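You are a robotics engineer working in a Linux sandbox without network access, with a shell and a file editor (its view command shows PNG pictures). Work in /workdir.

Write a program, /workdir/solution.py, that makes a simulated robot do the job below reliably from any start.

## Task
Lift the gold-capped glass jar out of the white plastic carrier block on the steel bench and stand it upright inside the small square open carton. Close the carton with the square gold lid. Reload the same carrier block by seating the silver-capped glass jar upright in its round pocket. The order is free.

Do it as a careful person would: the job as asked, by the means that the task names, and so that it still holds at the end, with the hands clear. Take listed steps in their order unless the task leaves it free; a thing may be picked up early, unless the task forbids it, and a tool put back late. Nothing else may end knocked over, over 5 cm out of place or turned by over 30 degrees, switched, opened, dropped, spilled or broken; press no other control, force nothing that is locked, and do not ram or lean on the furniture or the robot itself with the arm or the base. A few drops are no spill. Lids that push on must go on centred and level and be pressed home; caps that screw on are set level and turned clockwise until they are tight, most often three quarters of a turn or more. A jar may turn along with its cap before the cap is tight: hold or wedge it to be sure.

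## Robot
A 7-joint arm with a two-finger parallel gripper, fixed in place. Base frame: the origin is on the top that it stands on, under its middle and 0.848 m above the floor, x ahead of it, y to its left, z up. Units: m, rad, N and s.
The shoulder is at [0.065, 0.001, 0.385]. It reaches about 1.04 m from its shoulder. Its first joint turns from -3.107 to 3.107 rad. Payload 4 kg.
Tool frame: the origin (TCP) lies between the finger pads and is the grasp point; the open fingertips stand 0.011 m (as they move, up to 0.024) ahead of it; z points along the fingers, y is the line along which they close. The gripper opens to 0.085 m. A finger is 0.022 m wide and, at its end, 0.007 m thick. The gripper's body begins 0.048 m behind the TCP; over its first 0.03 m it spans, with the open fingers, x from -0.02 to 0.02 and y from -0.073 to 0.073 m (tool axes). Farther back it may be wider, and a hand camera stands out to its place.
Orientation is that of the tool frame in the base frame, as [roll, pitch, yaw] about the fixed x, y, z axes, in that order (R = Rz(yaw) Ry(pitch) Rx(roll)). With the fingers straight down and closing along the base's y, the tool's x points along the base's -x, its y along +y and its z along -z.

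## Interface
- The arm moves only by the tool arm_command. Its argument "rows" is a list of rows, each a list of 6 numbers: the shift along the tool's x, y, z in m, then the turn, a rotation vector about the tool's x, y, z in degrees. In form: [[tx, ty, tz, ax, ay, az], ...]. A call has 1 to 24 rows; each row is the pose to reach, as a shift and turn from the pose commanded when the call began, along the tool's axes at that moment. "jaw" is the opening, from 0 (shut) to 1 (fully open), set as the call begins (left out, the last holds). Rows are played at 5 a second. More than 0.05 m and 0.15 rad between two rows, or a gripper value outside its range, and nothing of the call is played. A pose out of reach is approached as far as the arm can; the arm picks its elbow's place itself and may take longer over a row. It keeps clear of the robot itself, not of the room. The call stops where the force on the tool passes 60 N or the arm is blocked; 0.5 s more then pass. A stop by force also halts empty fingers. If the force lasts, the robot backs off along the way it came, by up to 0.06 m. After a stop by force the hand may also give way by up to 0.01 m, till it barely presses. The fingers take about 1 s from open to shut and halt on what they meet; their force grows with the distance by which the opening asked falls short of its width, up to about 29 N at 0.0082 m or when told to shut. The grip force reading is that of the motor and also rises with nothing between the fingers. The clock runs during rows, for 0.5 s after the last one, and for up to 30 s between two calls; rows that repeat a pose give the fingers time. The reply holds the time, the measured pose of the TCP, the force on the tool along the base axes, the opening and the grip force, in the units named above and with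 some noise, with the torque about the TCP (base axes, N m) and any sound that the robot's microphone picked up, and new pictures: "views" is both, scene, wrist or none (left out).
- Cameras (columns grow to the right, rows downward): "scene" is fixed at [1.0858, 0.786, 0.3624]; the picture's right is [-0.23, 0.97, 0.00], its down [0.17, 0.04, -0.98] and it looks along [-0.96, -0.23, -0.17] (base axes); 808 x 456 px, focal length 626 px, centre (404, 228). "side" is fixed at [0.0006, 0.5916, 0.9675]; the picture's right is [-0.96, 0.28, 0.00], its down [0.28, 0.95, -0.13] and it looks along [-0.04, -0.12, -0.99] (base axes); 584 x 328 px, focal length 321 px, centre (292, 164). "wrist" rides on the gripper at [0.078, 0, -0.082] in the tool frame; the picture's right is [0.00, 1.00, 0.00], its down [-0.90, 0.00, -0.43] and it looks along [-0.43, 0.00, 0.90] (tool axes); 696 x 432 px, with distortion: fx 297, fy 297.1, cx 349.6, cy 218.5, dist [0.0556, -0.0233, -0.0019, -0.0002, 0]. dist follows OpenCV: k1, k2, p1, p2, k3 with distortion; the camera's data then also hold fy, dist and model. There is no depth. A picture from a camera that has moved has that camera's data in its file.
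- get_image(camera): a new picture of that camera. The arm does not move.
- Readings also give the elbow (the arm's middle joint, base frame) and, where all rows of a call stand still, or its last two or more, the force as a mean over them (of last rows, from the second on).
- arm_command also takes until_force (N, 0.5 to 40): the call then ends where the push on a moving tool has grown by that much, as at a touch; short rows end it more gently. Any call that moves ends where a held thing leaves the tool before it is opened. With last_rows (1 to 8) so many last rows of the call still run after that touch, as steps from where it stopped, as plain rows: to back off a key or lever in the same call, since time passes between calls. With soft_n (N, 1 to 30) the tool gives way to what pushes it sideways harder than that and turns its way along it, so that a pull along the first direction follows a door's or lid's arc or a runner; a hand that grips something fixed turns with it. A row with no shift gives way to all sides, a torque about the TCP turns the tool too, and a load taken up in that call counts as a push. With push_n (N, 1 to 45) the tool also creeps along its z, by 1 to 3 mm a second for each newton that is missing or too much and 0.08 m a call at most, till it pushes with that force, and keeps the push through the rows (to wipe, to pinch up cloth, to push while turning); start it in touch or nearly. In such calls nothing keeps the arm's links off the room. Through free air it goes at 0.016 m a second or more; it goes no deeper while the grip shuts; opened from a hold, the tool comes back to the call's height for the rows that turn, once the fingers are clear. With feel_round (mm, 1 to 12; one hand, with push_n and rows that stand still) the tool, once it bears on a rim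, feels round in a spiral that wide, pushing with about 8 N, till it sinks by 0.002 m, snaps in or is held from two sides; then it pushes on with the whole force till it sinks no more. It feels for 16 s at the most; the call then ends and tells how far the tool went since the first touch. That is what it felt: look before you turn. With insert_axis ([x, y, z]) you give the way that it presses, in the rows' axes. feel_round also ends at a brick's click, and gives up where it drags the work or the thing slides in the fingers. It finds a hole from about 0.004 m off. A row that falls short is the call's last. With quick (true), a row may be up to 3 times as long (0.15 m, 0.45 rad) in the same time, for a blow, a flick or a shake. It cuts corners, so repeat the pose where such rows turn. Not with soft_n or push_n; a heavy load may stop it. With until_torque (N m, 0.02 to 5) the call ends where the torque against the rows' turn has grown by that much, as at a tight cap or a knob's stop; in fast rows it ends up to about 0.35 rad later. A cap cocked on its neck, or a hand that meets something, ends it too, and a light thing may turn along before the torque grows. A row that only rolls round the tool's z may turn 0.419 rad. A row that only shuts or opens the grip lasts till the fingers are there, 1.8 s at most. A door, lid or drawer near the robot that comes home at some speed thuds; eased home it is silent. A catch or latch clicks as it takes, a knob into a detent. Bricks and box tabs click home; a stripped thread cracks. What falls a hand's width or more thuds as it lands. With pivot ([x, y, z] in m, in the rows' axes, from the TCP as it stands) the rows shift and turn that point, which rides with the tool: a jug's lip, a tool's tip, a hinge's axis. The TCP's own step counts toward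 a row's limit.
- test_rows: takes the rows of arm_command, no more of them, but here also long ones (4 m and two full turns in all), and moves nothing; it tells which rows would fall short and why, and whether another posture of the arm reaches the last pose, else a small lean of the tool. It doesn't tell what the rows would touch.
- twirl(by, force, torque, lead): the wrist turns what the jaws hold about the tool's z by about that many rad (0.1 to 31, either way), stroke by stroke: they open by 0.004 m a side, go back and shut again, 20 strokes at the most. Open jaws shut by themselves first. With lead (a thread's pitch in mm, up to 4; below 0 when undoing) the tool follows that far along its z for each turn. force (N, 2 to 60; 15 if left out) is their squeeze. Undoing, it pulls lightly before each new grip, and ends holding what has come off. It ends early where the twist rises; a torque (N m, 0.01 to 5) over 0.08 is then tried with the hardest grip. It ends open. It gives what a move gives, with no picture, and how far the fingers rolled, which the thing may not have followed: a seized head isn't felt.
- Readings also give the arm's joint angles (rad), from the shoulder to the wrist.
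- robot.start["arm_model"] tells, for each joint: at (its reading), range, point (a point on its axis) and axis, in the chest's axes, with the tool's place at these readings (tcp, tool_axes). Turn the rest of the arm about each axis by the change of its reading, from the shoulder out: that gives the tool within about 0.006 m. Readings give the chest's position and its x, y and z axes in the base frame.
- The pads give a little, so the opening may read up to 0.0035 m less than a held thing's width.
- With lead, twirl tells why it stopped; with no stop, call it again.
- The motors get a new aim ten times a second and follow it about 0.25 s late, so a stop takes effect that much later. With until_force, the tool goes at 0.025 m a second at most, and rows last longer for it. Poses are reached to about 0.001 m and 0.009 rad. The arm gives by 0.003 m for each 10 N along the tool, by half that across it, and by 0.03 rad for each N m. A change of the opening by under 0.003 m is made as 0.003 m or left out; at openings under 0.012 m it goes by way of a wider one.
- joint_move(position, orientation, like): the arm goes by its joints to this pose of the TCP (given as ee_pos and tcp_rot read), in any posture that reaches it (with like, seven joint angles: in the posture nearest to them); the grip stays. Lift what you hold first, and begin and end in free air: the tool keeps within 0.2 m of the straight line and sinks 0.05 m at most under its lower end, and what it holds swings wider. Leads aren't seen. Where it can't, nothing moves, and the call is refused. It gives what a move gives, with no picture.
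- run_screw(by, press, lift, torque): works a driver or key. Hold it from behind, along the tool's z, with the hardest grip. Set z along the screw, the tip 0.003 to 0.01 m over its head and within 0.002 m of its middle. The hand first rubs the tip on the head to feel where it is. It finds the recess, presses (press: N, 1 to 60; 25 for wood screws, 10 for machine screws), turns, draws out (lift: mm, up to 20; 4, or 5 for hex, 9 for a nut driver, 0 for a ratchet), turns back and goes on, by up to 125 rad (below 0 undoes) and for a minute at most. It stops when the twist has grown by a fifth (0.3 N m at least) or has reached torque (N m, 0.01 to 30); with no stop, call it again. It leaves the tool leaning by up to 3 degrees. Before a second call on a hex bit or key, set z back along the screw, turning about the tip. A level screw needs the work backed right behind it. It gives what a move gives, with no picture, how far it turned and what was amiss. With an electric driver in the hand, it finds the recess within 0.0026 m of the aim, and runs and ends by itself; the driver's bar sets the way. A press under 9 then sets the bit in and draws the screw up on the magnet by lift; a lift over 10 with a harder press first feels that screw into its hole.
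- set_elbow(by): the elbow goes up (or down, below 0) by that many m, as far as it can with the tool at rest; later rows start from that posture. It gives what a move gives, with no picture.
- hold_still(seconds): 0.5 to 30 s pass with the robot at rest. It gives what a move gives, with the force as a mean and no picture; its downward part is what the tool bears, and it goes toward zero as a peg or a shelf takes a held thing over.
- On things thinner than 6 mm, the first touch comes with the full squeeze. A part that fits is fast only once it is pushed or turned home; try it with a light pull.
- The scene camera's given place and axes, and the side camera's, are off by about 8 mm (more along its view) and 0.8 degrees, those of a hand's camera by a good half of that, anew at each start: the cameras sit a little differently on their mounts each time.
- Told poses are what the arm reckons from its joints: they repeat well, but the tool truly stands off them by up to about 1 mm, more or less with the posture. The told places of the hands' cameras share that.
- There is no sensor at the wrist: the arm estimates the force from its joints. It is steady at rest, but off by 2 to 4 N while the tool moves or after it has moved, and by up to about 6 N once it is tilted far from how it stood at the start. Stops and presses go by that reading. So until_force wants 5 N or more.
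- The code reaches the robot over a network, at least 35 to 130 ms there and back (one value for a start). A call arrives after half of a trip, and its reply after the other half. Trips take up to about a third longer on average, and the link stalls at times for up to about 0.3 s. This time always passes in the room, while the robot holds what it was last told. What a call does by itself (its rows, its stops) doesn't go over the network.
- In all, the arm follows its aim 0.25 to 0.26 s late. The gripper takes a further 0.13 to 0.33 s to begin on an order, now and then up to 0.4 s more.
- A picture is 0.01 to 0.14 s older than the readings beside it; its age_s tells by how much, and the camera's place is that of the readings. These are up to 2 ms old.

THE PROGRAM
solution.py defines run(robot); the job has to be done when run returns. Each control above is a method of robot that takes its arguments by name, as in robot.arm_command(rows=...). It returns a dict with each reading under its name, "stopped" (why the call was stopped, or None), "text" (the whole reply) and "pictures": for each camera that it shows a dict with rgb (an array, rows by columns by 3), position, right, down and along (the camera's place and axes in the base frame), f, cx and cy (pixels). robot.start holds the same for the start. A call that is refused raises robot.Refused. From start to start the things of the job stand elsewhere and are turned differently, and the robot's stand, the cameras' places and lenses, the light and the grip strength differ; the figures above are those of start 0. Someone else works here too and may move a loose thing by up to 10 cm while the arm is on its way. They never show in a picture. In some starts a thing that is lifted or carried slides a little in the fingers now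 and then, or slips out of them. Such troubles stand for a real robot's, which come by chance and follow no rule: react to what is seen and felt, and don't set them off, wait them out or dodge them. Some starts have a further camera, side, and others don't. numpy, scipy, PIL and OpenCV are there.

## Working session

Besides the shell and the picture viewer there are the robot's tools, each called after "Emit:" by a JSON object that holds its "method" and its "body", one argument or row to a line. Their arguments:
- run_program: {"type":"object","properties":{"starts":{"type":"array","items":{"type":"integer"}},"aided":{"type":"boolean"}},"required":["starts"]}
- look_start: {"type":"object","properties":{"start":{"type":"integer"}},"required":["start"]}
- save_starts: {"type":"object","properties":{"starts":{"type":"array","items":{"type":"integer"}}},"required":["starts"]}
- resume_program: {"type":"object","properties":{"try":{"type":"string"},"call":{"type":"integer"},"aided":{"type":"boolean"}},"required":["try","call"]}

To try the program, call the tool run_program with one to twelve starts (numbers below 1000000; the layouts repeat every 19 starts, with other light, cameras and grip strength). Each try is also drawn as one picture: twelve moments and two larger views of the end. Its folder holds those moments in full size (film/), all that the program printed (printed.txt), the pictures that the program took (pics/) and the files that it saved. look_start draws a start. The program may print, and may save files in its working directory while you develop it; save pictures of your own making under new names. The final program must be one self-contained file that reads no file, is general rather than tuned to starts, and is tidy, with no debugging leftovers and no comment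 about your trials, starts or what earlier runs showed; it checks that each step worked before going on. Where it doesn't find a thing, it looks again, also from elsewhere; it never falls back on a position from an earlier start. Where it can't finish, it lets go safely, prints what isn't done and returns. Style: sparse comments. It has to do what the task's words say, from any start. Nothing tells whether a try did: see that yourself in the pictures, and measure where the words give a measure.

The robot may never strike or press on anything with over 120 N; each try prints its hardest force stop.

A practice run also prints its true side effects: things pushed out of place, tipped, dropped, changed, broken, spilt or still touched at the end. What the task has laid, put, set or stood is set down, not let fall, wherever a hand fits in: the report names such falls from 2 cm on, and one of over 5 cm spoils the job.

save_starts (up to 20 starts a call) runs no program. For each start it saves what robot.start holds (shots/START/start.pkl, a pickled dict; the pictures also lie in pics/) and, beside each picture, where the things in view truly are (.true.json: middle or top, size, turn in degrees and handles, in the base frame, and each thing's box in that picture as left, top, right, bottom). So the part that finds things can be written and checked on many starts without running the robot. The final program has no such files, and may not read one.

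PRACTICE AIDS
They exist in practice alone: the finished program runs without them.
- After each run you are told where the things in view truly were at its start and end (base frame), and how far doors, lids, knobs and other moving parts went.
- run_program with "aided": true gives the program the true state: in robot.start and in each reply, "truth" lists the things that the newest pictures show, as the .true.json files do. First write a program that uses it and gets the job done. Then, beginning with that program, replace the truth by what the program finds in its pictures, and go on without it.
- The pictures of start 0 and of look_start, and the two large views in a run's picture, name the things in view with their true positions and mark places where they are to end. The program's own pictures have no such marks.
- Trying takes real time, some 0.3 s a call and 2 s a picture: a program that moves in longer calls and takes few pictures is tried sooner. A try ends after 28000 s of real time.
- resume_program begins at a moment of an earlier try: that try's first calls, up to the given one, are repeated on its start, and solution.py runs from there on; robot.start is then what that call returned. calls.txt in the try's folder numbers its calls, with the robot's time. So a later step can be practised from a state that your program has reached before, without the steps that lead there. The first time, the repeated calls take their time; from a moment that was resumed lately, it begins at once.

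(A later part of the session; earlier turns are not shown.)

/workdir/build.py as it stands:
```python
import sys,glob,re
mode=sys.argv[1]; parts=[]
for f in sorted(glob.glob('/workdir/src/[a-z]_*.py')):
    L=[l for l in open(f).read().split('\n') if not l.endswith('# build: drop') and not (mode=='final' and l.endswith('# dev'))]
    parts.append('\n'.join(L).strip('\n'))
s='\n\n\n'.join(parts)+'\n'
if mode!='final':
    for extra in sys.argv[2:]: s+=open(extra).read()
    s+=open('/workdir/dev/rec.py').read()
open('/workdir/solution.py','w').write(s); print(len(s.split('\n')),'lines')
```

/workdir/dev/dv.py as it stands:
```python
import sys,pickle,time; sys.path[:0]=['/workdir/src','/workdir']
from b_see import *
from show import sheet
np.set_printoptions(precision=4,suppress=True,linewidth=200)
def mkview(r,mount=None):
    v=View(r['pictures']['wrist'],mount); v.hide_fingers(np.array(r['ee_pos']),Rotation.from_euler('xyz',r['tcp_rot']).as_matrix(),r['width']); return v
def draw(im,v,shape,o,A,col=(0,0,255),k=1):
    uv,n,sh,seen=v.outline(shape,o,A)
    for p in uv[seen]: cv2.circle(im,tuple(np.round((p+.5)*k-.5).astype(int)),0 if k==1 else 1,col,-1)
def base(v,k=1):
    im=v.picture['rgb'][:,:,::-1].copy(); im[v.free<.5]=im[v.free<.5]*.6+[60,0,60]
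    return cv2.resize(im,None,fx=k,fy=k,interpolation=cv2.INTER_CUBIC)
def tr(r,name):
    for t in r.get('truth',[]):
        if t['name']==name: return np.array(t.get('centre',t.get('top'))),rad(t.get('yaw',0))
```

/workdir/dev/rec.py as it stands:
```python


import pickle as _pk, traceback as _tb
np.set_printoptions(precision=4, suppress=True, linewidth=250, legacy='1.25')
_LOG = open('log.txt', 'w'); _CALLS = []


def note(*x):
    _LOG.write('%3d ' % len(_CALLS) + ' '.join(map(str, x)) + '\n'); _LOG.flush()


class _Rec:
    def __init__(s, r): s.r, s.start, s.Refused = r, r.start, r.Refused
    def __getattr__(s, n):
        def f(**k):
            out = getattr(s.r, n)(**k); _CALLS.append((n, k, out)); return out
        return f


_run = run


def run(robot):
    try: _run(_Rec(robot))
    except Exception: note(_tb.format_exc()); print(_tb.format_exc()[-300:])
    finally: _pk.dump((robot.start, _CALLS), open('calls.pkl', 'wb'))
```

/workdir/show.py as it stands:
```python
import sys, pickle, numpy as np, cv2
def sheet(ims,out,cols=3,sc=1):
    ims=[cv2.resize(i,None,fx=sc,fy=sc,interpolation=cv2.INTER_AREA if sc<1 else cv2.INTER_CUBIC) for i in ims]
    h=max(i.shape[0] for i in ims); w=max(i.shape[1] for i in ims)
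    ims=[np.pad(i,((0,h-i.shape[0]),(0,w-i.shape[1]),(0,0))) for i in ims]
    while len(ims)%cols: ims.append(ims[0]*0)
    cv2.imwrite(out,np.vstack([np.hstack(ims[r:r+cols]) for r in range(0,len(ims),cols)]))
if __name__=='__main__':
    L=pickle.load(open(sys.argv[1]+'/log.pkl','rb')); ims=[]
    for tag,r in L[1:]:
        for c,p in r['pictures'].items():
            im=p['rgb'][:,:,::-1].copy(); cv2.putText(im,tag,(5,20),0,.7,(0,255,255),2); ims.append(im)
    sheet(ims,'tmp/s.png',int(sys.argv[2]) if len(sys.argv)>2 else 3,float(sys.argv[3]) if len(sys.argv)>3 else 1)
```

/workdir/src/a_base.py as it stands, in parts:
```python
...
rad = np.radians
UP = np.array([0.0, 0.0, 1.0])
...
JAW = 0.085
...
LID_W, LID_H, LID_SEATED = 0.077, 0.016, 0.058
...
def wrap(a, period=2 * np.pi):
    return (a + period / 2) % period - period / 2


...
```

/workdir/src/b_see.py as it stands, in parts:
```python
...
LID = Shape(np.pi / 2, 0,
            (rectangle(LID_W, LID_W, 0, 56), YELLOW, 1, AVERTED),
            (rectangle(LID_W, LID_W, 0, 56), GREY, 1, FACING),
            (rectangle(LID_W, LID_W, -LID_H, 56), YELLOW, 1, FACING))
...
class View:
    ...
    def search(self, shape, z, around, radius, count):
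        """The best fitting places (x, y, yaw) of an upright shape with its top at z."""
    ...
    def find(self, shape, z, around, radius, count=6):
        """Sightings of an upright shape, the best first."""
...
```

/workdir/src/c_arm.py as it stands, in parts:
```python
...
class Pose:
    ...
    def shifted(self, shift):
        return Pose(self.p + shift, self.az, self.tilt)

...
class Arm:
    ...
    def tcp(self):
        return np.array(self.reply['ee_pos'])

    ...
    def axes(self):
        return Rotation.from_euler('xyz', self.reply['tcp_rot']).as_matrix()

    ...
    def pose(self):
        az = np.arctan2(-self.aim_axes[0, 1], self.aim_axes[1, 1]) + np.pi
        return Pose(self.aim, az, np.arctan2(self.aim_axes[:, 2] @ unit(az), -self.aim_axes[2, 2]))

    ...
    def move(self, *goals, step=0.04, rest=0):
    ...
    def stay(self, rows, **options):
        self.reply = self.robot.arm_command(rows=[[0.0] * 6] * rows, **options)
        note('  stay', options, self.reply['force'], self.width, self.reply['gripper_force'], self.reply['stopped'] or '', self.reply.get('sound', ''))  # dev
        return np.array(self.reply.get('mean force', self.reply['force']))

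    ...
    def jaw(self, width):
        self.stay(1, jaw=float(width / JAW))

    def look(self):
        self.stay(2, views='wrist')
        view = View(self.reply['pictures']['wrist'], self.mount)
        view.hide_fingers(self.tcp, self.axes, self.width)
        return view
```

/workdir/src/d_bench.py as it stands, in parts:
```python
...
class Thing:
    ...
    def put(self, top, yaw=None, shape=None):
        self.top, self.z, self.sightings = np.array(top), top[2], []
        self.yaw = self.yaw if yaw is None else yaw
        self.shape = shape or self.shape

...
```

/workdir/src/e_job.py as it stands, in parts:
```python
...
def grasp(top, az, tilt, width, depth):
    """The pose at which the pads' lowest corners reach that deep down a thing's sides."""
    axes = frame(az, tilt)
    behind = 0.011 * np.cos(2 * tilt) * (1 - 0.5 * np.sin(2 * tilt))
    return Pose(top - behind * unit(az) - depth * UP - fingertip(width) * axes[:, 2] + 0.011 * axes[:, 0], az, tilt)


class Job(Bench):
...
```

```bash
cd /workdir && for s in 103 104 107 108; do echo == $s; awk '$1>=48 && $1<=55' runs/015_start$s/log.txt | cut -c1-170; done; python3 - <<'EOF'
import pickle
st,C=pickle.load(open('/workdir/runs/015_start107/calls.pkl','rb'))
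for i in (50,51,52,53): print(i,C[i-1][1],C[i-1][2]['text'][:600]); print()
st,C=pickle.load(open('/workdir/runs/015_start110/calls.pkl','rb'))
for i in (2,4,5): print(i,C[i-1][2]['text'][:900]); print()
print(st['text'])
EOF
```

```text
== 103
 48   play [0.1912 0.8809 0.0195] [112.  60.] [-0.2006 -0.4594 -0.5263] [-0.7, 0.6, -3.5] 0.0853 0.1  
 49   stay {'views': 'wrist'} [-0.8, 0.2, -3.5] 0.0853 0.1  
 49 spot lid 0.012 [([0.1896, 0.8841], 0.98, 0.89, 0.7)]
 50   stay {'jaw': 0.9352941176470587} [-0.5, 0.3, -3.4] 0.0791 0.1  
 51   stay {'jaw': 0.8894117647058823} [-0.7, 1.8, -4.3] 0.0732 25.5  
 52   stay {'views': 'wrist'} [-0.6, 2.2, -5.2] 0.0756 0.1 stopped in row 2: the held thing left the tool; the commanded pose is now the measured one 
 52 spot lid 0.012 [([0.1911, 0.8856], 0.92, 0.73, 0.5)]
 52 held lid 0.92 [0.1254 0.0063 0.4392] -0.1
 53   play [0.1912 0.8809 0.0395] [112.  60.] [-0.2006 -0.2594 -0.4263] [0.4, 0.7, -4.8] 0.0759 0.1  
 54   play [-0.0189  0.7597  0.0874] [64. 60.] [-0.1938 -0.0447 -0.3997] [1.6, 1.2, -3.3] 0.0759 0.0  
 55   stay {'views': 'wrist'} [1.8, 1.2, -3.3] 0.0759 0.0  
 55 held lid 0.18 [ 3.7522 -0.0091 -4.0306] -16.1
== 104
 48   play [0.1978 0.7439 0.0194] [56. 15.] [ 0.7014  0.383  -0.07  ] [2.4, 2.2, 0.5] 0.0853 0.1  
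 49   stay {'views': 'wrist'} [2.4, 2.0, 0.6] 0.0853 0.0  
 49 spot lid 0.012 [([0.198, 0.744], 0.98, 0.86, 0.5)]
 50   stay {'jaw': 0.9352941176470587} [2.6, 2.0, 0.5] 0.0792 0.0  
 51   stay {'jaw': 0.8894117647058823} [3.3, 2.8, 2.3] 0.0721 22.1  
 52   stay {'views': 'wrist'} [3.8, 1.3, 0.7] 0.0792 0.0 stopped in row 2: the held thing left the tool; the commanded pose is now the measured one 
 52 spot lid 0.012 [([0.2, 0.7431], 0.88, 0.8, 0.3)]
 52 held lid 0.88 [-0.0872 -0.1482 -0.6099] -1.3
 53   play [0.1978 0.7439 0.0394] [56. 15.] [ 0.6014 -0.317   0.03  ] [1.4, -0.1, 0.2] 0.076 0.1  
 54   play [0.1103 0.6903 0.1077] [131.  15.] [ 0.2531  0.2177 -0.0008] [1.6, 1.3, -0.4] 0.076 0.0  
 55   stay {'views': 'wrist'} [1.5, 1.3, -0.2] 0.076 0.0  
 55 held lid 0.08 [ -6.4706  -0.0337 -10.0827] 8.2
== 107
 48   play [0.232  0.7601 0.0203] [47. 25.] [ 0.0702  0.1912 -0.4371] [-0.3, -0.4, 1.3] 0.0851 0.1  
 49   stay {'views': 'wrist'} [-0.3, -0.5, 1.3] 0.0851 0.2  
 49 spot lid 0.012 [([0.232, 0.7601], 0.98, 0.88, 0.4)]
 50   stay {'jaw': 0.9352941176470587} [-0.4, -0.5, 1.3] 0.0791 0.1  
 51   stay {'jaw': 0.8894117647058823} [-0.3, -1.2, 3.0] 0.0741 22.7  
 52   stay {'views': 'wrist'} [-0.7, -1.0, -0.7] 0.0849 0.0 stopped in row 2: the held thing left the tool; the commanded pose is now the measured one 
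 52 spot lid 0.012 [([0.2322, 0.7608], 0.89, 0.84, 0.2)]
 52 held lid 0.92 [-0.0765  0.0552 -0.0127] -0.4
 53   play [0.232  0.7601 0.0403] [47. 25.] [ 0.2702 -0.8088 -0.6371] [-0.7, -1.2, -0.1] 0.0759 0.1  
 54   play [0.1215 0.7213 0.1075] [110.  25.] [ 0.179   0.286  -0.2998] [0.7, -0.2, 0.3] 0.0759 0.1  
 55   stay {'views': 'wrist'} [0.7, -0.3, 0.2] 0.0759 0.1  
 55 held lid 0.05 [-7.2164  0.0073  5.7983] 8.1
== 108
 48   stay {} [0.4, -1.5, 0.3] 0.0852 0.1  
 49   play [0.2478 0.686  0.0179] [89.  5.] [-0.4639  0.0389 -1.3054] [0.2, -0.2, 0.1] 0.0852 0.0  
 50   stay {'views': 'wrist'} [0.2, -0.4, 0.1] 0.0852 0.0  
 50 spot lid 0.012 [([0.2479, 0.6862], 0.97, 0.83, 0.6)]
 51   stay {'jaw': 0.9352941176470587} [0.2, -0.4, 0.1] 0.0792 0.2  
 52   stay {'jaw': 0.8894117647058823} [0.1, -0.3, 0.3] 0.0768 1.5  
 53   stay {'views': 'wrist'} [0.1, -0.4, 0.4] 0.0768 1.4  
 53 spot lid 0.012 [([0.2484, 0.6863], 0.97, 0.79, 0.5)]
 53 held lid 0.97 [-0.0113 -0.0743 -0.1937] -0.6
 54   play [0.2478 0.686  0.0379] [89.  5.] [ 0.3361 -0.1611  0.2946] [-0.5, -0.6, -0.4] 0.0768 1.4  
 55   play [0.0113 0.63   0.1653] [70.  5.] [-0.1328 -1.0788 -0.2013] [1.0, -0.4, -0.6] 0.0768 1.4  
50 {'rows': [[0.0, 0.0, 0.0, 0.0, 0.0, 0.0]], 'jaw': 0.9352941176470587} time_s: 99.3
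ee_pos: [0.2322, 0.7604, 0.0203]
tcp_rot: [-3.14, -0.441, 0.813]
force: [-0.4, -0.5, 1.3]
mean force: [-0.33, -0.4, 1.27]
moment: [0.16, 0.28, 0.01]
width: 0.0791
gripper_force: 0.1
joint angles: [1.323, 1.381, -0.37, 0.817, 0.911, 0.752, -1.138]
elbow: [0.1671, 0.3992, 0.467]
joints allow a turn about the tool's z of: [2.618, -4.189]
chest position: [0.0, -0.0, 0.3848]
chest axes: [[1.0, 0.0, 0.0], [0.0, 1.0, 0.0], [0.0, 0.0, 1.0]]

51 {'rows': [[0.0, 0.0, 0.0, 0.0, 0.0, 0.0]], 'jaw': 0.8894117647058823} time_s: 100.8
ee_pos: [0.2321, 0.7607, 0.0212]
tcp_rot: [-3.14, -0.441, 0.813]
force: [-0.3, -1.2, 3.0]
mean force: [-0.41, -0.54, 1.63]
moment: [0.19, 0.37, 0.11]
width: 0.0741
gripper_force: 22.7
joint angles: [1.325, 1.379, -0.37, 0.817, 0.911, 0.754, -1.138]
elbow: [0.166, 0.3989, 0.4669]
joints allow a turn about the tool's z of: [2.618, -4.189]
chest position: [0.0, -0.0, 0.3848]
chest axes: [[1.0, 0.0, 0.0], [0.0, 1.0, 0.0001], [0.0, -0.0001, 1.0]]

52 {'rows': [[0.0, 0.0, 0.0, 0.0, 0.0, 0.0], [0.0, 0.0, 0.0, 0.0, 0.0, 0.0]], 'views': 'wrist'} time_s: 101.4
ee_pos: [0.2319, 0.7595, 0.0195]
tcp_rot: [-3.142, -0.438, 0.813]
force: [-0.7, -1.0, -0.7]
mean force: [-0.57, -0.71, -0.12]
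moment: [0.22, 0.08, 0.09]
width: 0.0849
gripper_force: 0.0
joint angles: [1.323, 1.381, -0.37, 0.817, 0.909, 0.754, -1.136]
elbow: [0.167, 0.3988, 0.467]
joints allow a turn about the tool's z of: [2.618, -4.189]
chest position: [0.0, -0.0, 0.3848]
chest axes: [[1.0, 0.0, 0.0], [0.0, 1.0, 0.0], [0.0, 0.0, 1.0]]
stopped in row 2: the held thing left the tool; the commanded pose is now the measured one

53 {'rows': [[0.004247324274475523, -7.200413098513377e-06, -0.009053186436912813, -0.03734922974335246, 5.711164929619337e-06, -0.01752248357953719], [0.008494648548951047, -1.4400826197026754e-05, -0.018106372873825625, -0.03734922974335246, 5.711164929619337e-06, -0.01752248357953719]]} time_s: 102.5
ee_pos: [0.2323, 0.7593, 0.0397]
tcp_rot: [-3.142, -0.44, 0.813]
force: [-0.7, -1.2, -0.1]
moment: [0.16, 0.25, 0.02]
width: 0.0759
gripper_force: 0.1
joint angles: [1.319, 1.344, -0.377, 0.834, 0.899, 0.771, -1.126]
elbow: [0.168, 0.3951, 0.482]
joints allow a turn about the tool's z of: [2.618, -4.189]
chest position: [0.0, -0.0, 0.3848]
chest axes: [[1.0, 0.0, 0.0], [0.0, 1.0, 0.0], [0.0, 0.0, 1.0]]

2 time_s: 7.5
ee_pos: [0.0193, 0.4927, 0.47]
tcp_rot: [3.14, -0.49, 1.236]
force: [1.0, -1.1, -0.8]
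mean force: [1.1, -0.94, -0.91]
moment: [0.25, 0.31, -0.07]
width: 0.0851
gripper_force: 0.1
joint angles: [2.813, 0.763, 1.95, 1.649, -0.869, 1.306, 0.332]
elbow: [-0.2149, 0.1091, 0.6851]
joints allow a turn about the tool's z of: [2.793, -1.047]
chest position: [-0.0001, 0.0001, 0.3848]
chest axes: [[1.0, 0.0, 0.0], [0.0, 1.0, 0.0], [0.0, 0.0, 1.0]]

4 time_s: 10.3
ee_pos: [0.1105, 0.5106, 0.4707]
tcp_rot: [-3.138, -0.485, 1.473]
force: [1.3, -2.1, -2.8]
moment: [0.47, 0.28, -0.13]
width: 0.0851
gripper_force: 0.1
joint angles: [2.512, 0.642, 1.827, 1.641, -0.97, 1.325, 0.808]
elbow: [-0.14, 0.1621, 0.7178]
out of reach, approached as far as the arm can: row 4 (row 4: the arm would meet the robot's body; short by 0.008 m and 0.017 rad)
joints allow a turn about the tool's z of: [0.524, 0.0]
chest position: [-0.0001, 0.0001, 0.3848]
chest axes: [[1.0, -0.0001, 0.0], [0.0001, 1.0, 0.0], [0.0, 0.0, 1.0]]

5 time_s: 11.1
ee_pos: [0.11, 0.5105, 0.4704]
tcp_rot: [-3.14, -0.487, 1.471]
force: [1.3, -2.1, -2.7]
moment: [0.52, 0.26, -0.1]
width: 0.0851
gripper_force: 0.0
joint angles: [2.515, 0.646, 1.831, 1.642, -0.97, 1.323, 0.806]
elbow: [-0.141, 0.1619, 0.717]
out of reach, approached as far as the arm can: row 1 (row 1: the arm would meet the robot's body; short by 0.036 m and 0.087 rad)
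joints allow a turn about the tool's z of: [0.524, 0.0]
chest position: [-0.0001, 0.0001, 0.3848]
chest axes: [[1.0, 0.0, 0.0], [0.0, 1.0, 0.0], [0.0, 0.0, 1.0]]

time_s: 0.0
ee_pos: [-0.2381, 0.3448, 0.3559]
tcp_rot: [3.141, 0.002, -3.141]
force: [0.0, 0.0, 0.0]
moment: [0.0, 0.0, 0.0]
width: 0.0851
gripper_force: 0.0
joint angles: [2.627, 0.412, 0.506, 1.545, -0.204, 1.239, 1.052]
elbow: [-0.086, 0.09, 0.7689]
chest position: [-0.0001, 0.0001, 0.3848]
chest axes: [[1.0, -0.0002, 0.0], [0.0002, 1.0, 0.0], [0.0, 0.0, 1.0]]
```

```bash
cd /workdir && for d in runs/013* runs/015*; do echo -n "$d: "; grep -E "'jaw': 0.(6117|8894)" $d/log.txt | awk '{printf "%s/%s  ", $(NF-1), $NF}'; echo; done; ls runs/008_start10 runs/007_start1; head -30 runs/007_start1/printed.txt; head -12 runs/008_start10/printed.txt
```

```text
runs/013_start1: 0.0555/17.6  0.0768/1.4  
runs/013_start3: 0.0555/18.2  0.0768/1.3  
runs/013_start5: 0.0555/17.1  0.077/1.2  0.0559/17.3  
runs/015_start100: 0.0555/6.6  0.077/1.1  0.0559/20.9  
runs/015_start101: 0.0557/20.2  0.0768/0.5  0.056/20.1  
runs/015_start102: 0.0557/5.9  
runs/015_start103: 0.0556/17.9  0.0732/25.5  
runs/015_start104: 0.0555/18.6  0.0721/22.1  
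runs/015_start105: 0.0556/20.7  
runs/015_start106: 0.0557/17.1  0.0768/1.2  0.056/17.3  
runs/015_start107: 0.0557/16.4  0.0741/22.7  
runs/015_start108: 0.0556/16.8  0.0768/1.5  0.0559/20.5  
runs/015_start109: 0.0558/20.9  0.0768/1.8  0.0562/20.9  
runs/015_start110: 
runs/015_start111: 0.0555/16.9  0.0768/0.9  0.0559/17.4  
runs/007_start1:
calls.txt
film
film.png
log.pkl
pics
printed.txt
solution.py

runs/008_start10:
calls.txt
film
film.png
log.pkl
pics
printed.txt
solution.py
0.0564 [0.0562, 0.0, None] [(0.0562, 0.0), (0.0562, 0.1), (0.0562, 0.0)]
0.0562 [0.0562, 0.0, None] [(0.0562, 0.0), (0.0562, 0.2), (0.0562, 0.1)]
0.0560 [0.0562, 0.0, None] [(0.0562, 0.2), (0.0562, 0.0), (0.0562, 0.0)]
0.0558 [0.0562, 0.0, None] [(0.0562, 0.1), (0.0562, 0.0), (0.0562, 0.0)]
0.0556 [0.0562, 0.1, None] [(0.0562, 0.1), (0.0562, 0.1), (0.0562, 0.0)]
0.0554 [0.0559, 1.7, None] [(0.0559, 1.8), (0.0559, 1.8), (0.0559, 1.9)]
0.0552 [0.0559, 0.3, None] [(0.0559, 0.2), (0.0559, 0.7), (0.0559, 0.8)]
0.0550 [0.0559, 3.0, None] [(0.0559, 2.8), (0.0559, 2.8), (0.0559, 3.2)]
0.0548 [0.0559, 3.5, None] [(0.0559, 3.3), (0.0559, 3.2), (0.0559, 3.8)]
0.0546 [0.0559, 3.8, None] [(0.0559, 4.0), (0.0559, 3.4), (0.0559, 4.1)]
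0.0544 [0.0559, 16.6, None] [(0.0559, 16.9), (0.0559, 16.5), (0.0559, 17.6)]
0.0542 [0.0559, 16.9, None] [(0.0559, 17.2), (0.0559, 16.9), (0.0559, 17.3)]
0.0540 [0.0559, 17.2, None] [(0.0559, 16.9), (0.0559, 17.0), (0.0559, 17.3)]
0.0770 [0.0771, 0.0, None] [(0.0771, 0.0), (0.0771, 0.1), (0.0771, 0.0)]
0.0769 [0.0771, 0.1, None] [(0.0771, 0.0), (0.0771, 0.0), (0.0771, 0.1)]
0.0768 [0.0771, 0.1, None] [(0.0771, 0.1), (0.0771, 0.0), (0.0771, 0.1)]
0.0767 [0.0771, 0.1, None] [(0.0771, 0.0), (0.0771, 0.1), (0.0771, 0.1)]
0.0766 [0.0771, 0.1, None] [(0.0771, 0.2), (0.0771, 0.2), (0.0771, 0.1)]
0.0765 [0.0771, 0.1, None] [(0.0771, 0.2), (0.0771, 0.1), (0.0771, 0.1)]
0.0764 [0.0768, 2.2, None] [(0.0768, 1.6), (0.0768, 1.8), (0.0768, 1.7)]
0.0763 [0.0768, 1.4, None] [(0.0768, 0.6), (0.0768, 0.9), (0.0768, 1.5)]
0.0762 [0.0768, 0.4, None] [(0.0768, 0.1), (0.0768, 0.0), (0.0768, 0.8)]
0.0761 [0.0764, 2.5, None] [(0.0764, 1.9), (0.0764, 1.3), (0.0764, 1.7)]
0.0760 [0.0768, 2.4, None] [(0.0768, 1.3), (0.0768, 1.4), (0.0768, 1.5)]
0.0759 [0.0764, 2.5, None] [(0.0764, 2.6), (0.0764, 2.6), (0.0764, 2.0)]
0.0758 [0.0768, 1.6, None] [(0.0768, 1.1), (0.0768, 1.6), (0.0768, 1.2)]
0.0757 [0.0764, 2.3, None] [(0.0764, 1.9), (0.0764, 2.2), (0.0764, 2.3)]
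0.0756 [0.0764, 2.7, None] [(0.0764, 3.4), (0.0764, 3.3), (0.0764, 2.8)]
0.0755 [0.0764, 3.7, None] [(0.0764, 3.6), (0.0764, 3.6), (0.0764, 3.6)]
0.0754 [0.0764, 3.6, None] [(0.0764, 4.0), (0.0764, 3.4), (0.0764, 3.8)]
SWEEP 76.1:76.8/0.8 76.0:76.8/0.4 75.9:76.8/1.6 75.8:76.8/1.2 75.7:76.8/1.9 75.6:76.5/2.6 75.5:76.5/2.8 75.4:76.5/3.5 75.3:76.5/2.5 75.2:76.5/2.8 75.1:76.5/3.3 75.0:75.2/0.2 [0.0848, 0.3, None]
```

```bash
cd /workdir && for d in runs/008*; do head -3 $d/printed.txt | grep SWEEP | cut -c1-150; done; python3 - <<'EOF'
import pickle,glob,cv2,numpy as np
np.set_printoptions(precision=2,suppress=True,linewidth=200)
for k in range(19):
    s=pickle.load(open(f'/workdir/shots/{k}/start.pkl','rb'))
    print(k,np.array(s['joint angles']),np.array(s['elbow']),np.array(s['ee_pos']),np.round(np.degrees(s['tcp_rot'][2])))
for d in sorted(glob.glob('/workdir/runs/015*')):
    st,C=pickle.load(open(d+'/calls.pkl','rb'))
    J=np.array([c[2]['joint angles'] for c in C[2:]]); print(d[-3:],J.min(0),J.max(0))
print(st['arm_model'])
im=[cv2.imread(f) for f in sorted(glob.glob('/workdir/runs/015_start110/film/*'))]
print(sorted(glob.glob('/workdir/runs/015_start110/film/*')))
EOF
```

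```text
SWEEP 76.1:76.8/0.8 76.0:76.8/0.4 75.9:76.8/1.6 75.8:76.8/1.2 75.7:76.8/1.9 75.6:76.5/2.6 75.5:76.5/2.8 75.4:76.5/3.5 75.3:76.5/2.5 75.2:76.5/2.8 75.1
SWEEP 76.1:76.8/1.1 76.0:76.8/0.1 75.9:76.8/1.3 75.8:76.8/2.5 75.7:76.8/2.2 75.6:76.8/2.1 75.5:76.5/1.6 75.4:76.5/2.6 75.3:76.8/2.6 75.2:76.5/2.1 75.1
SWEEP 76.1:76.4/0.2 76.0:76.4/0.1 75.9:76.4/0.0 75.8:76.4/0.2 75.7:76.4/0.0 75.6:76.4/0.0 75.5:75.2/0.1 [0.0752, 0.0, None]
SWEEP 76.1:76.7/1.9 76.0:76.7/0.4 75.9:76.7/1.7 75.8:76.7/0.6 75.7:76.7/2.1 75.6:76.4/2.7 75.5:76.4/2.3 75.4:76.4/3.0 75.3:76.4/3.1 75.2:76.4/2.7 75.1
SWEEP 76.1:76.9/1.5 76.0:76.9/1.1 75.9:76.9/2.7 75.8:76.9/0.9 75.7:76.3/2.4 75.6:76.3/3.8 75.5:76.3/3.7 75.4:76.3/3.8 75.3:76.3/3.0 75.2:76.3/3.7 75.1
SWEEP 76.1:76.8/1.8 76.0:76.8/1.1 75.9:76.4/2.4 75.8:76.8/1.5 75.7:76.4/2.3 75.6:76.4/3.6 75.5:76.4/3.7 75.4:76.4/3.8 75.3:76.4/4.0 75.2:76.4/4.6 75.1
SWEEP 76.1:76.8/1.6 76.0:76.8/0.7 75.9:76.8/2.4 75.8:76.8/1.0 75.7:76.4/2.1 75.6:76.4/3.7 75.5:76.4/3.6 75.4:76.4/3.7 75.3:76.4/3.6 75.2:76.4/3.6 75.1
SWEEP 76.1:76.4/0.0 76.0:76.4/0.0 75.9:76.4/0.1 75.8:76.4/0.1 75.7:76.4/0.0 75.6:76.4/0.0 75.5:76.4/0.0 75.4:75.2/0.1 [0.0752, 0.0, None]
SWEEP 76.1:78.0/6.6 76.0:76.8/0.1 75.9:76.8/0.0 75.8:76.0/0.7 75.7:76.0/0.6 75.6:76.5/0.5 75.5:76.5/0.5 75.4:75.6/0.6 [0.0756, 1.2, None]
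0 [ 1.67  0.63 -0.91  1.37  0.49  1.38  0.56] [0.04 0.24 0.73] [-0.22  0.4   0.36] -180.0
1 [ 1.7   0.43 -0.2   1.44  0.09  1.28  1.24] [0.04 0.17 0.77] [-0.06  0.46  0.37] -180.0
2 [ 0.94  0.28 -0.09  1.77  0.03  1.08  2.1 ] [0.13 0.09 0.79] [0.27 0.33 0.33] 180.0
3 [ 1.52  0.42 -0.11  1.74  0.05  0.98  1.49] [0.07 0.17 0.77] [0.05 0.43 0.29] -180.0
4 [-0.31  0.39  0.4   1.76 -0.17  1.03 -2.38] [ 0.21 -0.06  0.77] [ 0.41 -0.24  0.3 ] 180.0
5 [ 1.69  0.52 -0.44  1.5   0.23  1.18  0.98] [0.04 0.2  0.75] [-0.13  0.44  0.32] -180.0
6 [ 0.53  0.36 -0.22  1.81  0.09  0.98  2.35] [0.19 0.07 0.78] [0.37 0.26 0.29] 180.0
7 [ 1.62  0.46 -0.44  1.39  0.2   1.33  1.07] [0.06 0.18 0.76] [-0.1   0.45  0.38] -180.0
8 [ 1.47  0.33 -0.1   1.69  0.04  1.12  1.56] [0.08 0.13 0.78] [0.07 0.42 0.34] -180.0
9 [ 1.63  0.57 -0.86  1.5   0.44  1.28  0.6 ] [0.05 0.22 0.74] [-0.2   0.39  0.34] -180.0
10 [ 1.05  0.37 -0.13  1.66  0.05  1.12  1.95] [0.14 0.13 0.78] [0.24 0.39 0.33] -180.0
11 [ 0.98  0.51 -0.11  1.45  0.06  1.18  2.04] [0.18 0.17 0.75] [0.31 0.43 0.32] -180.0
12 [ 1.45  0.35 -0.09  1.55  0.03  1.24  1.6 ] [0.08 0.14 0.78] [0.09 0.44 0.37] 180.0
13 [ 1.34  0.35 -0.08  1.51  0.03  1.28  1.72] [0.1  0.14 0.78] [0.13 0.44 0.38] -180.0
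14 [ 1.72  0.6  -0.55  1.54  0.34  1.1   0.79] [0.03 0.23 0.73] [-0.17  0.43  0.28] -180.0
15 [ 2.3   0.28 -0.05  1.61  0.02  1.24  0.79] [-0.02  0.09  0.79] [-0.23  0.3   0.38] -180.0
16 [ 1.26  0.57  0.09  1.39 -0.05  1.19  1.98] [0.14 0.21 0.74] [0.24 0.48 0.31] 180.0
17 [ 1.71  0.4  -0.13  1.5   0.05  1.25  1.29] [0.04 0.16 0.77] [-0.04  0.45  0.37] 180.0
18 [-0.25  0.25  0.45  1.89 -0.13  1.02 -2.39] [ 0.16 -0.03  0.79] [ 0.36 -0.21  0.32] 180.0
100 [ 0.35  0.25 -1.29  0.63  0.48  0.36 -1.33] [ 1.61  1.38 -0.38  1.94  1.04  1.19  0.3 ]
101 [ 0.35  0.28 -1.39  0.46  0.51  0.04 -1.72] [1.73 1.65 0.44 2.05 2.84 1.23 0.61]
102 [ 0.41  0.3  -1.44  1.09  0.64  0.64 -1.44] [ 1.44  1.19 -0.43  2.05  0.94  1.25  0.21]
103 [ 0.4   0.25 -1.67  0.55 -1.07 -0.92 -1.02] [1.84 1.93 0.29 2.13 1.05 1.2  1.02]
104 [ 0.36  0.29 -1.41  0.62  0.6   0.66 -1.48] [ 1.45  1.44 -0.63  1.91  1.1   1.24  0.42]
105 [ 0.33  0.25 -1.26  1.1   0.45  0.66 -1.25] [ 1.59  1.04 -0.26  1.92  0.84  1.19  0.18]
106 [ 0.32  0.2  -1.17  0.68  0.36  0.36 -1.31] [ 1.49  1.42 -0.37  1.94  1.02  1.17  0.32]
107 [ 0.32  0.24 -1.29  0.73  0.48  0.18 -1.68] [ 1.53  1.38 -0.29  1.96  1.77  1.2   0.41]
108 [ 0.3   0.21 -1.21  0.71  0.41  0.65 -1.22] [ 1.57  1.41 -0.23  1.9   0.77  1.27  0.28]
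109 [ 0.42  0.27 -1.37  0.69  0.56  0.29 -1.85] [ 1.51  1.42 -0.5   2.12  1.98  1.23  0.18]
110 [ 2.51  0.64  1.83  1.64 -0.97  1.31  0.33] [ 2.81  0.76  1.95  1.65 -0.87  1.32  0.81]
111 [ 0.44  0.24 -1.26  0.63  0.46  0.28 -1.46] [ 1.57  1.5  -0.43  2.11  1.28  1.2   0.38]
{'at': [1.80083, 0.71401, -0.99327, 1.40429, 0.59882, 1.34059, 0.3276], 'range': [[-3.05433, 3.05433], [-2.19911, 2.19911], [-3.05433, 3.05433], [0.03491, 2.53073], [-3.05433, 3.05433], [-2.04204, 2.04204], [-3.05433, 3.05433]], 'point': [[0.06, 0.0, -0.1283], [0.0652, 0.0012, 0.0], [0.04, 0.1368, 0.159], [0.0061, 0.2662, 0.3215], [-0.1885, 0.3269, 0.2776], [-0.2862, 0.3599, 0.2535], [-0.2864, 0.3598, 0.0861]], 'axis': [[0.0, 0.0, 1.0], [-0.9737, -0.228, 0.0], [0.1493, -0.6376, -0.7557], [-0.3872, -0.741, 0.5487], [0.922, -0.3134, 0.2274], [-0.3218, -0.9468, -0.0002], [0.0007, -0.0005, 1.0]], 'slides': [False, False, False, False, False, False, False], 'tcp': [-0.2865, 0.3599, -0.056], 'tool_axes': [[-1.0, 0.0, 0.0007], [0.0, 1.0, 0.0005], [-0.0007, 0.0005, -1.0]]}
['/workdir/runs/015_start110/film/00_0s.png', '/workdir/runs/015_start110/film/01_0s.png', '/workdir/runs/015_start110/film/02_7s.png', '/workdir/runs/015_start110/film/03_7s.png', '/workdir/runs/015_start110/film/04_7s.png', '/workdir/runs/015_start110/film/05_7s.png', '/workdir/runs/015_start110/film/06_13s.png', '/workdir/runs/015_start110/film/07_13s.png', '/workdir/runs/015_start110/film/08_13s.png', '/workdir/runs/015_start110/film/09_13s.png', '/workdir/runs/015_start110/film/10_13s.png', '/workdir/runs/015_start110/film/11_13s.png']
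```

View /workdir/runs/015_start110/film.png

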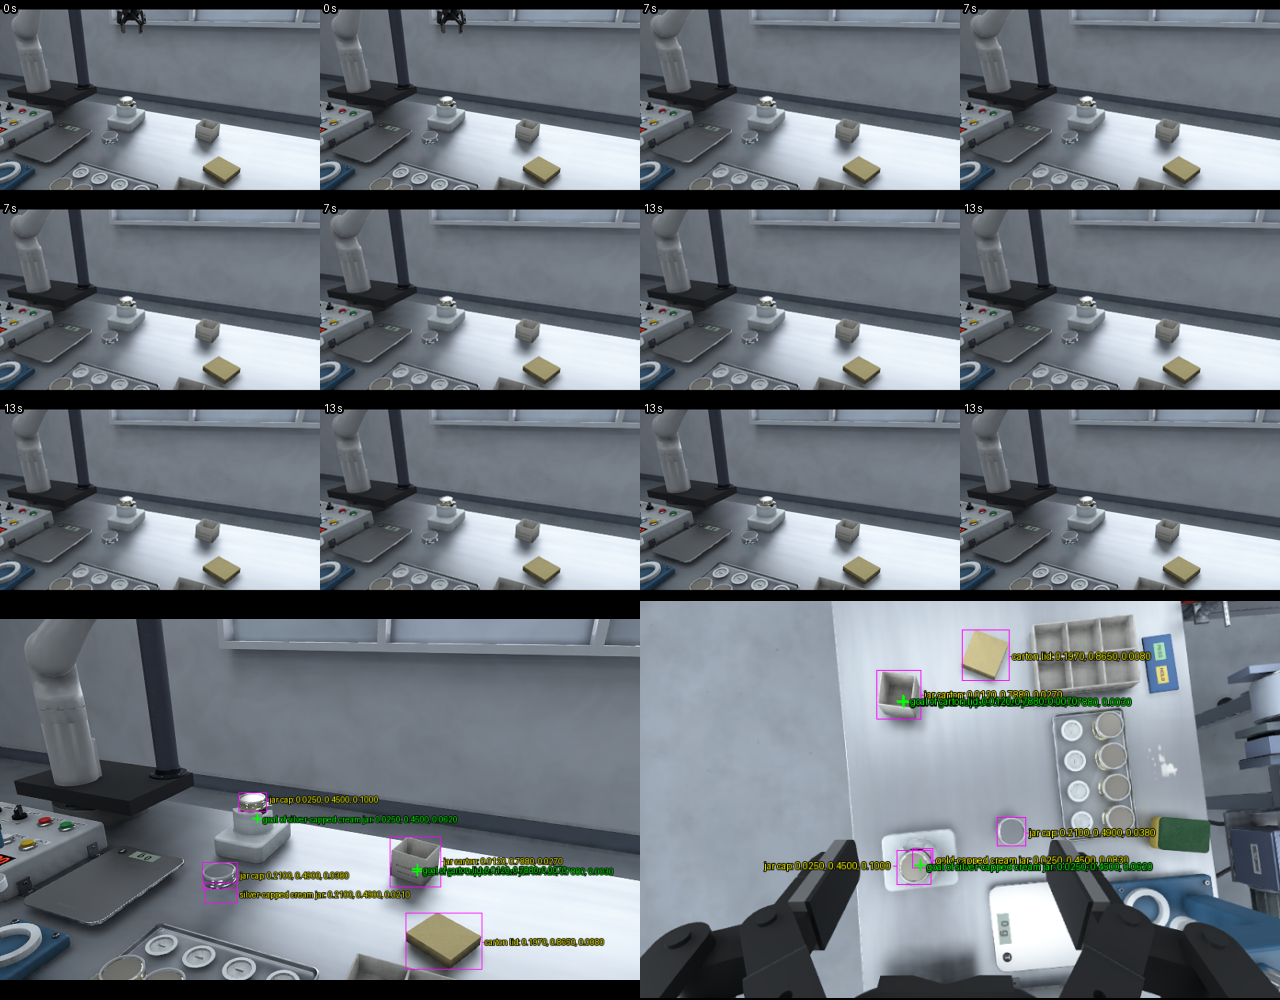

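```bash
cd /workdir && cat > dev/t8.py <<'EOF'
import sys,glob,re; sys.path.insert(0,'/workdir/dev')
from dv import *
for d in sorted(glob.glob('/workdir/runs/015*')):
    st,C=pickle.load(open(d+'/calls.pkl','rb')); log=open(d+'/log.txt').read()
    m=re.search(r'mount \[([^\]]*)\]',log)
    if not m: continue
    mount=np.array(m.group(1).split(),float)/1e3
    for i,c in enumerate(C):
        if abs(c[1].get('jaw',0)-.0795/.085)<1e-4:
            out=[]
            for j in (i-1,i+2):
                r=C[j][2]; v=mkview(r,mount); s=v.find(LID,LID_H,np.array(r['ee_pos']),.03,2)[0]
                ya=np.arctan2(v.tool[1,1],v.tool[0,1])
                out.append('yaw %5.2f off %5.2f roll %5.2f z %.1f'%(np.degrees(wrap(s.yaw-ya,np.pi/2)),(s.top-v.tcp)@v.tool[:,1]*1e3,np.degrees(v.tool[2,1]),v.tcp[2]*1e3))
            print(d[-3:],' | '.join(out),C[i+1][2]['width'],C[i+1][2]['gripper_force'])
EOF
python3 dev/t8.py
```

```text
100 yaw  0.53 off  0.63 roll  0.09 z 19.5 | yaw  0.34 off  0.83 roll  0.09 z 19.7 0.077 1.1
101 yaw  0.06 off  0.27 roll  0.12 z 20.3 | yaw  0.20 off  0.67 roll -0.22 z 20.4 0.0768 0.5
103 yaw  0.42 off -0.02 roll  0.05 z 19.4 | yaw  0.37 off  1.98 roll -0.01 z 19.4 0.0732 25.5
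104 yaw  0.04 off -0.11 roll -0.03 z 19.8 | yaw  0.29 off  1.52 roll  0.03 z 19.7 0.0721 22.1
106 yaw  0.03 off  0.24 roll -0.03 z 18.8 | yaw -0.09 off  1.21 roll -0.03 z 18.9 0.0768 1.2
107 yaw -0.12 off  0.28 roll -0.08 z 20.4 | yaw -0.08 off  1.27 roll  0.02 z 19.5 0.0741 22.7
108 yaw  0.41 off  0.79 roll  0.09 z 17.3 | yaw  0.19 off  1.39 roll  0.09 z 17.3 0.0768 1.5
109 yaw -0.04 off -0.31 roll  0.03 z 20.6 | yaw -0.22 off -1.55 roll  0.03 z 20.7 0.0768 1.8
111 yaw -0.28 off  0.05 roll -0.02 z 20.0 | yaw -0.14 off  0.80 roll  0.03 z 20.0 0.0768 0.9
```

```bash
cd /workdir && cat > dev/x_lid.py <<'EOF'


def _work(self):
    arm = self.arm
    home = arm.pose
    self.look()
    s = self.view.find(LID, LID_H, arm.tcp, .03, 2)[0]
    self.lid.put(s.top, s.yaw)
    out = []
    for ask in (.0765, .0763, .0761, .0760, .0759, .0758, .0757):
        row = []
        for off, yaw in ((0, 0), (.001, 0), (-.001, .8), (0, -.8)):
            arm.jaw(JAW)
            self.look(); s = self.view.find(LID, LID_H, arm.tcp, .03, 2)[0]
            az = home.az + wrap(s.yaw - home.az, np.pi / 2)
            g = grasp(s.top, az + rad(yaw), home.tilt, LID_W, .013)
            arm.move(g.shifted(off * g.axes[:, 1]), rest=1)
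            arm.jaw(.0797); arm.jaw(ask); w, f = arm.width, arm.reply['gripper_force']
            try:
                arm.stay(2)
                arm.move(arm.pose.shifted(.012 * UP), step=.01, rest=1)
                self.look(); s2 = self.view.find(LID, LID_H + .012, arm.tcp, .03, 2)[0]
                up = s2.height - s.height
                arm.move(arm.pose.shifted(-.012 * UP), step=.01, rest=1)
            except Slipped:
                up = -1
            row.append('%.1f/%.1f/%d' % (w * 1e3, f, up * 1e3))
        print('%.1f' % (ask * 1e3), *row)
Job.work = _work
EOF
python3 build.py dev dev/x_lid.py
```

```text
1016 lines
```

Emit:
{"method": "resume_program", "body": {
  "try": "015_start107",
  "call": 49
}}

```text
start 107: the program ran to its end; ended at 377 s after 253 calls; force stops 0; side effects: gift lid is still touched; picture: runs/016_start107/film.png
truly, at the start (base frame, m): gold-capped cream jar middle [0.025, 0.55, 0.083], turned -90.0 degrees; gift box top [0.089, 0.817, 0.003], turned -70.0 degrees; carton lid middle [0.233, 0.762, 0.008], turned 136.0 degrees; jar carton middle [0.089, 0.817, 0.027], turned -70.0 degrees; silver-capped cream jar middle [0.21, 0.59, 0.021], turned -90.0 degrees; puck top [0.025, 0.55, 0.062], turned -90.0 degrees; jar cap middle [0.025, 0.55, 0.1], turned -90.0 degrees; jar puck middle [0.025, 0.55, 0.044], turned -90.0 degrees; check scale tare button middle [0.179, 0.34, 0.019], slid to -0.0 (shut 0.0, open 0.002); jar cap middle [0.21, 0.59, 0.038], turned -90.0 degrees
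truly, at the end (base frame, m): gift box top [0.087, 0.818, 0.003], turned -70.0 degrees; carton lid middle [0.272, 0.729, 0.008], turned 136.0 degrees; jar carton middle [0.087, 0.818, 0.027], turned -70.0 degrees; silver-capped cream jar middle [0.21, 0.59, 0.021], turned -90.0 degrees; puck top [0.025, 0.55, 0.062], turned -90.0 degrees; inner plug middle [0.367, 0.722, 0.007], turned -90.0 degrees; inner plug middle [0.367, 0.786, 0.007], turned -90.0 degrees; inner plug middle [0.366, 0.657, 0.007], turned -90.0 degrees; closure tray middle [0.402, 0.69, 0.006], turned -90.0 degrees; jar cap middle [0.21, 0.59, 0.038], turned -90.0 degrees; jar cap middle [0.438, 0.721, 0.015], turned -90.0 degrees; inner plug middle [0.366, 0.593, 0.007], turned -90.0 degrees; jar cap middle [0.438, 0.786, 0.015], turned -90.0 degrees; jar cap middle [0.437, 0.657, 0.015], turned -90.0 degrees; jar cap middle [0.084, 0.818, 0.042], turned -97.0 degrees; packing tray middle [0.4, 0.935, 0.015], turned 0.0 degrees
truly, parts that move: check scale tare button slides from 0 (shut) to 2 (open) mm: -0 at the start, -0 to -0 on the way, -0 at the end; press lever turns from 0 (shut) to 90 (open) degrees: -0 at the start, -0 to -0 on the way, -0 at the end; press ram slides from 0 (shut) to 56 (open) mm: -0 at the start, -0 to -0 on the way, -0 at the end; packing drawer slides from 0 (shut) to 340 (open) mm: 0 at the start, 0 to 0 on the way, 0 at the end; outfeed start button slides from 0 (shut) to 3 (open) mm: -0 at the start, -0 to -0 on the way, -0 at the end; capper button slides from 0 (shut) to 3 (open) mm: -0 at the start, -0 to -0 on the way, -0 at the end; outfeed stop button slides from 0 (shut) to 3 (open) mm: -0 at the start, -0 to -0 on the way, -0 at the end
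76.5 76.8/1.4/12 76.8/0.3/11 77.3/0.4/12 77.3/0.0/12
76.3 77.3/0.1/11 77.3/0.0/11 77.3/0.1/12 77.3/0.0/11
76.1 76.8/2.3/12 76.8/1.7/12 76.8/1.2/11 76.8/1.6/11
76.0 76.8/1.3/11 76.8/1.8/11 76.8/0.9/11 76.8/1.5/11
75.9 76.8/1.8/11 76.8/1.8/12 76.8/2.1/12 76.8/1.8/12
75.8 76.8/2.1/11 76.8/2.1/12 76.8/2.0/11 76.8/0.9/12
75.7 76.8/1.9/12 76.8/1.6/12 76.8/1.0/12 76.8/1.8/11
```

```bash
cd /workdir && sed -i 's/for ask in (.*):/for ask in (.0767, .0765, .0764, .0763, .0762, .0761):/; s/    out = \[\]/    bias = grasp(s.top, home.az, home.tilt, LID_W, .013).p - home.p/; s/arm.move(g.shifted(off \* g.axes\[:, 1\]), rest=1)/arm.move(g.shifted(off * g.axes[:, 1] - bias), rest=1)/' dev/x_lid.py && python3 build.py dev dev/x_lid.py
```

```text
1016 lines
```

Emit:
{"method": "resume_program", "body": {
  "try": "015_start103",
  "call": 49
}}

```text
start 103: the program ran to its end; ended at 347 s after 217 calls; force stops 0; side effects: gift lid is still touched; picture: runs/017_start103/film.png
truly, at the start (base frame, m): gold-capped cream jar middle [0.025, 0.55, 0.083], turned -90.0 degrees; gift box top [0.04, 0.872, 0.003], turned 63.0 degrees; carton lid middle [0.19, 0.883, 0.008], turned 22.0 degrees; jar carton middle [0.04, 0.872, 0.027], turned 63.0 degrees; silver-capped cream jar middle [0.21, 0.59, 0.021], turned -90.0 degrees; puck top [0.025, 0.55, 0.062], turned -90.0 degrees; jar cap middle [0.025, 0.55, 0.1], turned -90.0 degrees; jar puck middle [0.025, 0.55, 0.044], turned -90.0 degrees; jar cap middle [0.21, 0.59, 0.038], turned -90.0 degrees; check scale tare button middle [0.179, 0.34, 0.019], slid to -0.0 (shut 0.0, open 0.002); outfeed start button middle [0.205, 0.23, 0.068], slid to -0.0 (shut 0.0, open 0.003); check scale middle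 [0.265, 0.395, 0.009], turned -90.0 degrees; press lever middle [0.455, 0.372, 0.302], turned to -0.0 degrees (shut 0.0, open 90.0); outfeed stop button middle [0.205, 0.17, 0.068], slid to -0.0 (shut 0.0, open 0.003); capper button middle [0.29, 0.235, 0.068], slid to -0.0 (shut 0.0, open 0.003)
truly, at the end (base frame, m): gift box top [0.04, 0.872, 0.003], turned 63.0 degrees; carton lid middle [0.197, 0.88, 0.008], turned 18.0 degrees; jar carton middle [0.04, 0.872, 0.027], turned 63.0 degrees; silver-capped cream jar middle [0.21, 0.59, 0.021], turned -90.0 degrees; puck top [0.025, 0.55, 0.062], turned -90.0 degrees; jar cap middle [0.039, 0.872, 0.042], turned -93.0 degrees; inner plug middle [0.364, 0.786, 0.007], turned -90.0 degrees; packing tray middle [0.4, 0.935, 0.015], turned 0.0 degrees; inner plug middle [0.364, 0.722, 0.007], turned -90.0 degrees; jar cap middle [0.435, 0.786, 0.015], turned -90.0 degrees; inner plug middle [0.364, 0.657, 0.007], turned -90.0 degrees; closure tray middle [0.4, 0.69, 0.006], turned -90.0 degrees; jar cap middle [0.435, 0.722, 0.015], turned -90.0 degrees; jar cap middle [0.21, 0.59, 0.038], turned -90.0 degrees; jar cap middle [0.435, 0.657, 0.015], turned -90.0 degrees; inner plug middle [0.364, 0.593, 0.007], turned -90.0 degrees
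truly, parts that move: check scale tare button slides from 0 (shut) to 2 (open) mm: -0 at the start, -0 to -0 on the way, -0 at the end; outfeed start button slides from 0 (shut) to 3 (open) mm: -0 at the start, -0 to -0 on the way, -0 at the end; press lever turns from 0 (shut) to 90 (open) degrees: -0 at the start, -0 to -0 on the way, -0 at the end; outfeed stop button slides from 0 (shut) to 3 (open) mm: -0 at the start, -0 to -0 on the way, -0 at the end; capper button slides from 0 (shut) to 3 (open) mm: -0 at the start, -0 to -0 on the way, -0 at the end; press ram slides from 0 (shut) to 56 (open) mm: -0 at the start, -0 to -0 on the way, -0 at the end; packing drawer slides from 0 (shut) to 340 (open) mm: 0 at the start, 0 to 0 on the way, 0 at the end
76.7 77.2/0.0/12 77.2/0.1/12 77.2/0.1/12 77.2/0.0/11
76.5 76.7/1.7/11 76.7/1.5/12 76.7/1.3/12 76.7/1.6/12
76.4 76.7/0.8/12 76.7/1.7/11 76.7/0.5/11 77.2/0.4/12
76.3 77.2/0.0/11 77.2/0.0/12 77.2/0.1/11 77.2/0.3/12
76.2 76.7/1.4/11 76.7/1.1/11 76.7/0.3/11 76.7/2.0/11
76.1 76.7/1.2/11 76.7/1.3/11 76.7/2.3/12 76.7/1.6/11
```

Emit:
{"method": "resume_program", "body": {
  "try": "015_start104",
  "call": 49
}}

```text
start 104: the program ran to its end; ended at 351 s after 217 calls; force stops 0; side effects: gift lid is still touched; picture: runs/018_start104/film.png
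truly, at the start (base frame, m): gold-capped cream jar middle [0.025, 0.5, 0.083], turned -90.0 degrees; gift box top [0.059, 0.755, 0.003], turned -139.0 degrees; carton lid middle [0.198, 0.747, 0.008], turned 145.0 degrees; jar carton middle [0.059, 0.755, 0.027], turned -139.0 degrees; silver-capped cream jar middle [0.21, 0.54, 0.021], turned -90.0 degrees; puck top [0.025, 0.5, 0.062], turned -90.0 degrees; press lever middle [0.455, 0.322, 0.302], turned to -0.0 degrees (shut 0.0, open 90.0); press ram middle [0.46, 0.36, 0.185], slid to -0.0 (shut 0.0, open 0.056); capper button middle [0.29, 0.185, 0.068], slid to -0.0 (shut 0.0, open 0.003); outfeed start button middle [0.205, 0.18, 0.068], slid to -0.0 (shut 0.0, open 0.003); check scale middle [0.265, 0.345, 0.009], turned -90.0 degrees; check scale tare button middle [0.179, 0.29, 0.019], slid to -0.0 (shut 0.0, open 0.002); counter reset button middle [0.29, 0.125, 0.068], slid to -0.0 (shut 0.0, open 0.003); outfeed stop button middle [0.205, 0.12, 0.068], slid to -0.0 (shut 0.0, open 0.003); jar cap middle [0.21, 0.54, 0.038], turned -90.0 degrees; outfeed speed dial middle [0.315, 0.055, 0.072], turned to 60.0 degrees (shut 0.0, open 120.0)
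truly, at the end (base frame, m): gift box top [0.059, 0.755, 0.003], turned -139.0 degrees; carton lid middle [0.163, 0.763, 0.008], turned 153.0 degrees; jar carton middle [0.059, 0.755, 0.027], turned -139.0 degrees; silver-capped cream jar middle [0.21, 0.54, 0.021], turned -90.0 degrees; puck top [0.025, 0.5, 0.062], turned -90.0 degrees; jar cap middle [0.058, 0.755, 0.042], turned -95.0 degrees; inner plug middle [0.364, 0.736, 0.007], turned -90.0 degrees; inner plug middle [0.364, 0.672, 0.007], turned -90.0 degrees; jar cap middle [0.21, 0.54, 0.038], turned -90.0 degrees; inner plug middle [0.364, 0.607, 0.007], turned -90.0 degrees; packing tray middle [0.4, 0.885, 0.015], turned 0.0 degrees; closure tray middle [0.4, 0.64, 0.006], turned -90.0 degrees; jar cap middle [0.435, 0.736, 0.015], turned -90.0 degrees; jar cap middle [0.435, 0.672, 0.015], turned -90.0 degrees; inner plug middle [0.364, 0.543, 0.007], turned -90.0 degrees; packing drawer middle [0.052, 0.52, -0.11], slid to 0.0 (shut 0.0, open 0.34)
truly, parts that move: press lever turns from 0 (shut) to 90 (open) degrees: -0 at the start, -0 to -0 on the way, -0 at the end; press ram slides from 0 (shut) to 56 (open) mm: -0 at the start, -0 to -0 on the way, -0 at the end; capper button slides from 0 (shut) to 3 (open) mm: -0 at the start, -0 to -0 on the way, -0 at the end; outfeed start button slides from 0 (shut) to 3 (open) mm: -0 at the start, -0 to -0 on the way, -0 at the end; check scale tare button slides from 0 (shut) to 2 (open) mm: -0 at the start, -0 to -0 on the way, -0 at the end; counter reset button slides from 0 (shut) to 3 (open) mm: -0 at the start, -0 to -0 on the way, -0 at the end; outfeed stop button slides from 0 (shut) to 3 (open) mm: -0 at the start, -0 to -0 on the way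, -0 at the end; outfeed speed dial turns from 0 (shut) to 120 (open) degrees: 60 at the start, 60 to 60 on the way, 60 at the end
76.7 77.2/0.0/12 77.2/0.0/12 77.2/0.0/11 77.2/0.0/11
76.5 76.8/2.4/12 77.2/0.8/11 77.2/0.1/12 77.2/0.1/11
76.4 77.2/0.2/11 77.2/0.1/12 77.2/0.8/12 76.8/1.6/11
76.3 76.8/0.8/12 76.8/1.4/11 76.8/1.8/12 76.8/0.8/12
76.2 76.8/0.9/12 76.8/1.6/12 76.8/0.7/11 77.2/0.2/11
76.1 76.8/2.0/11 76.8/1.8/12 76.8/1.2/12 76.8/0.8/13
```

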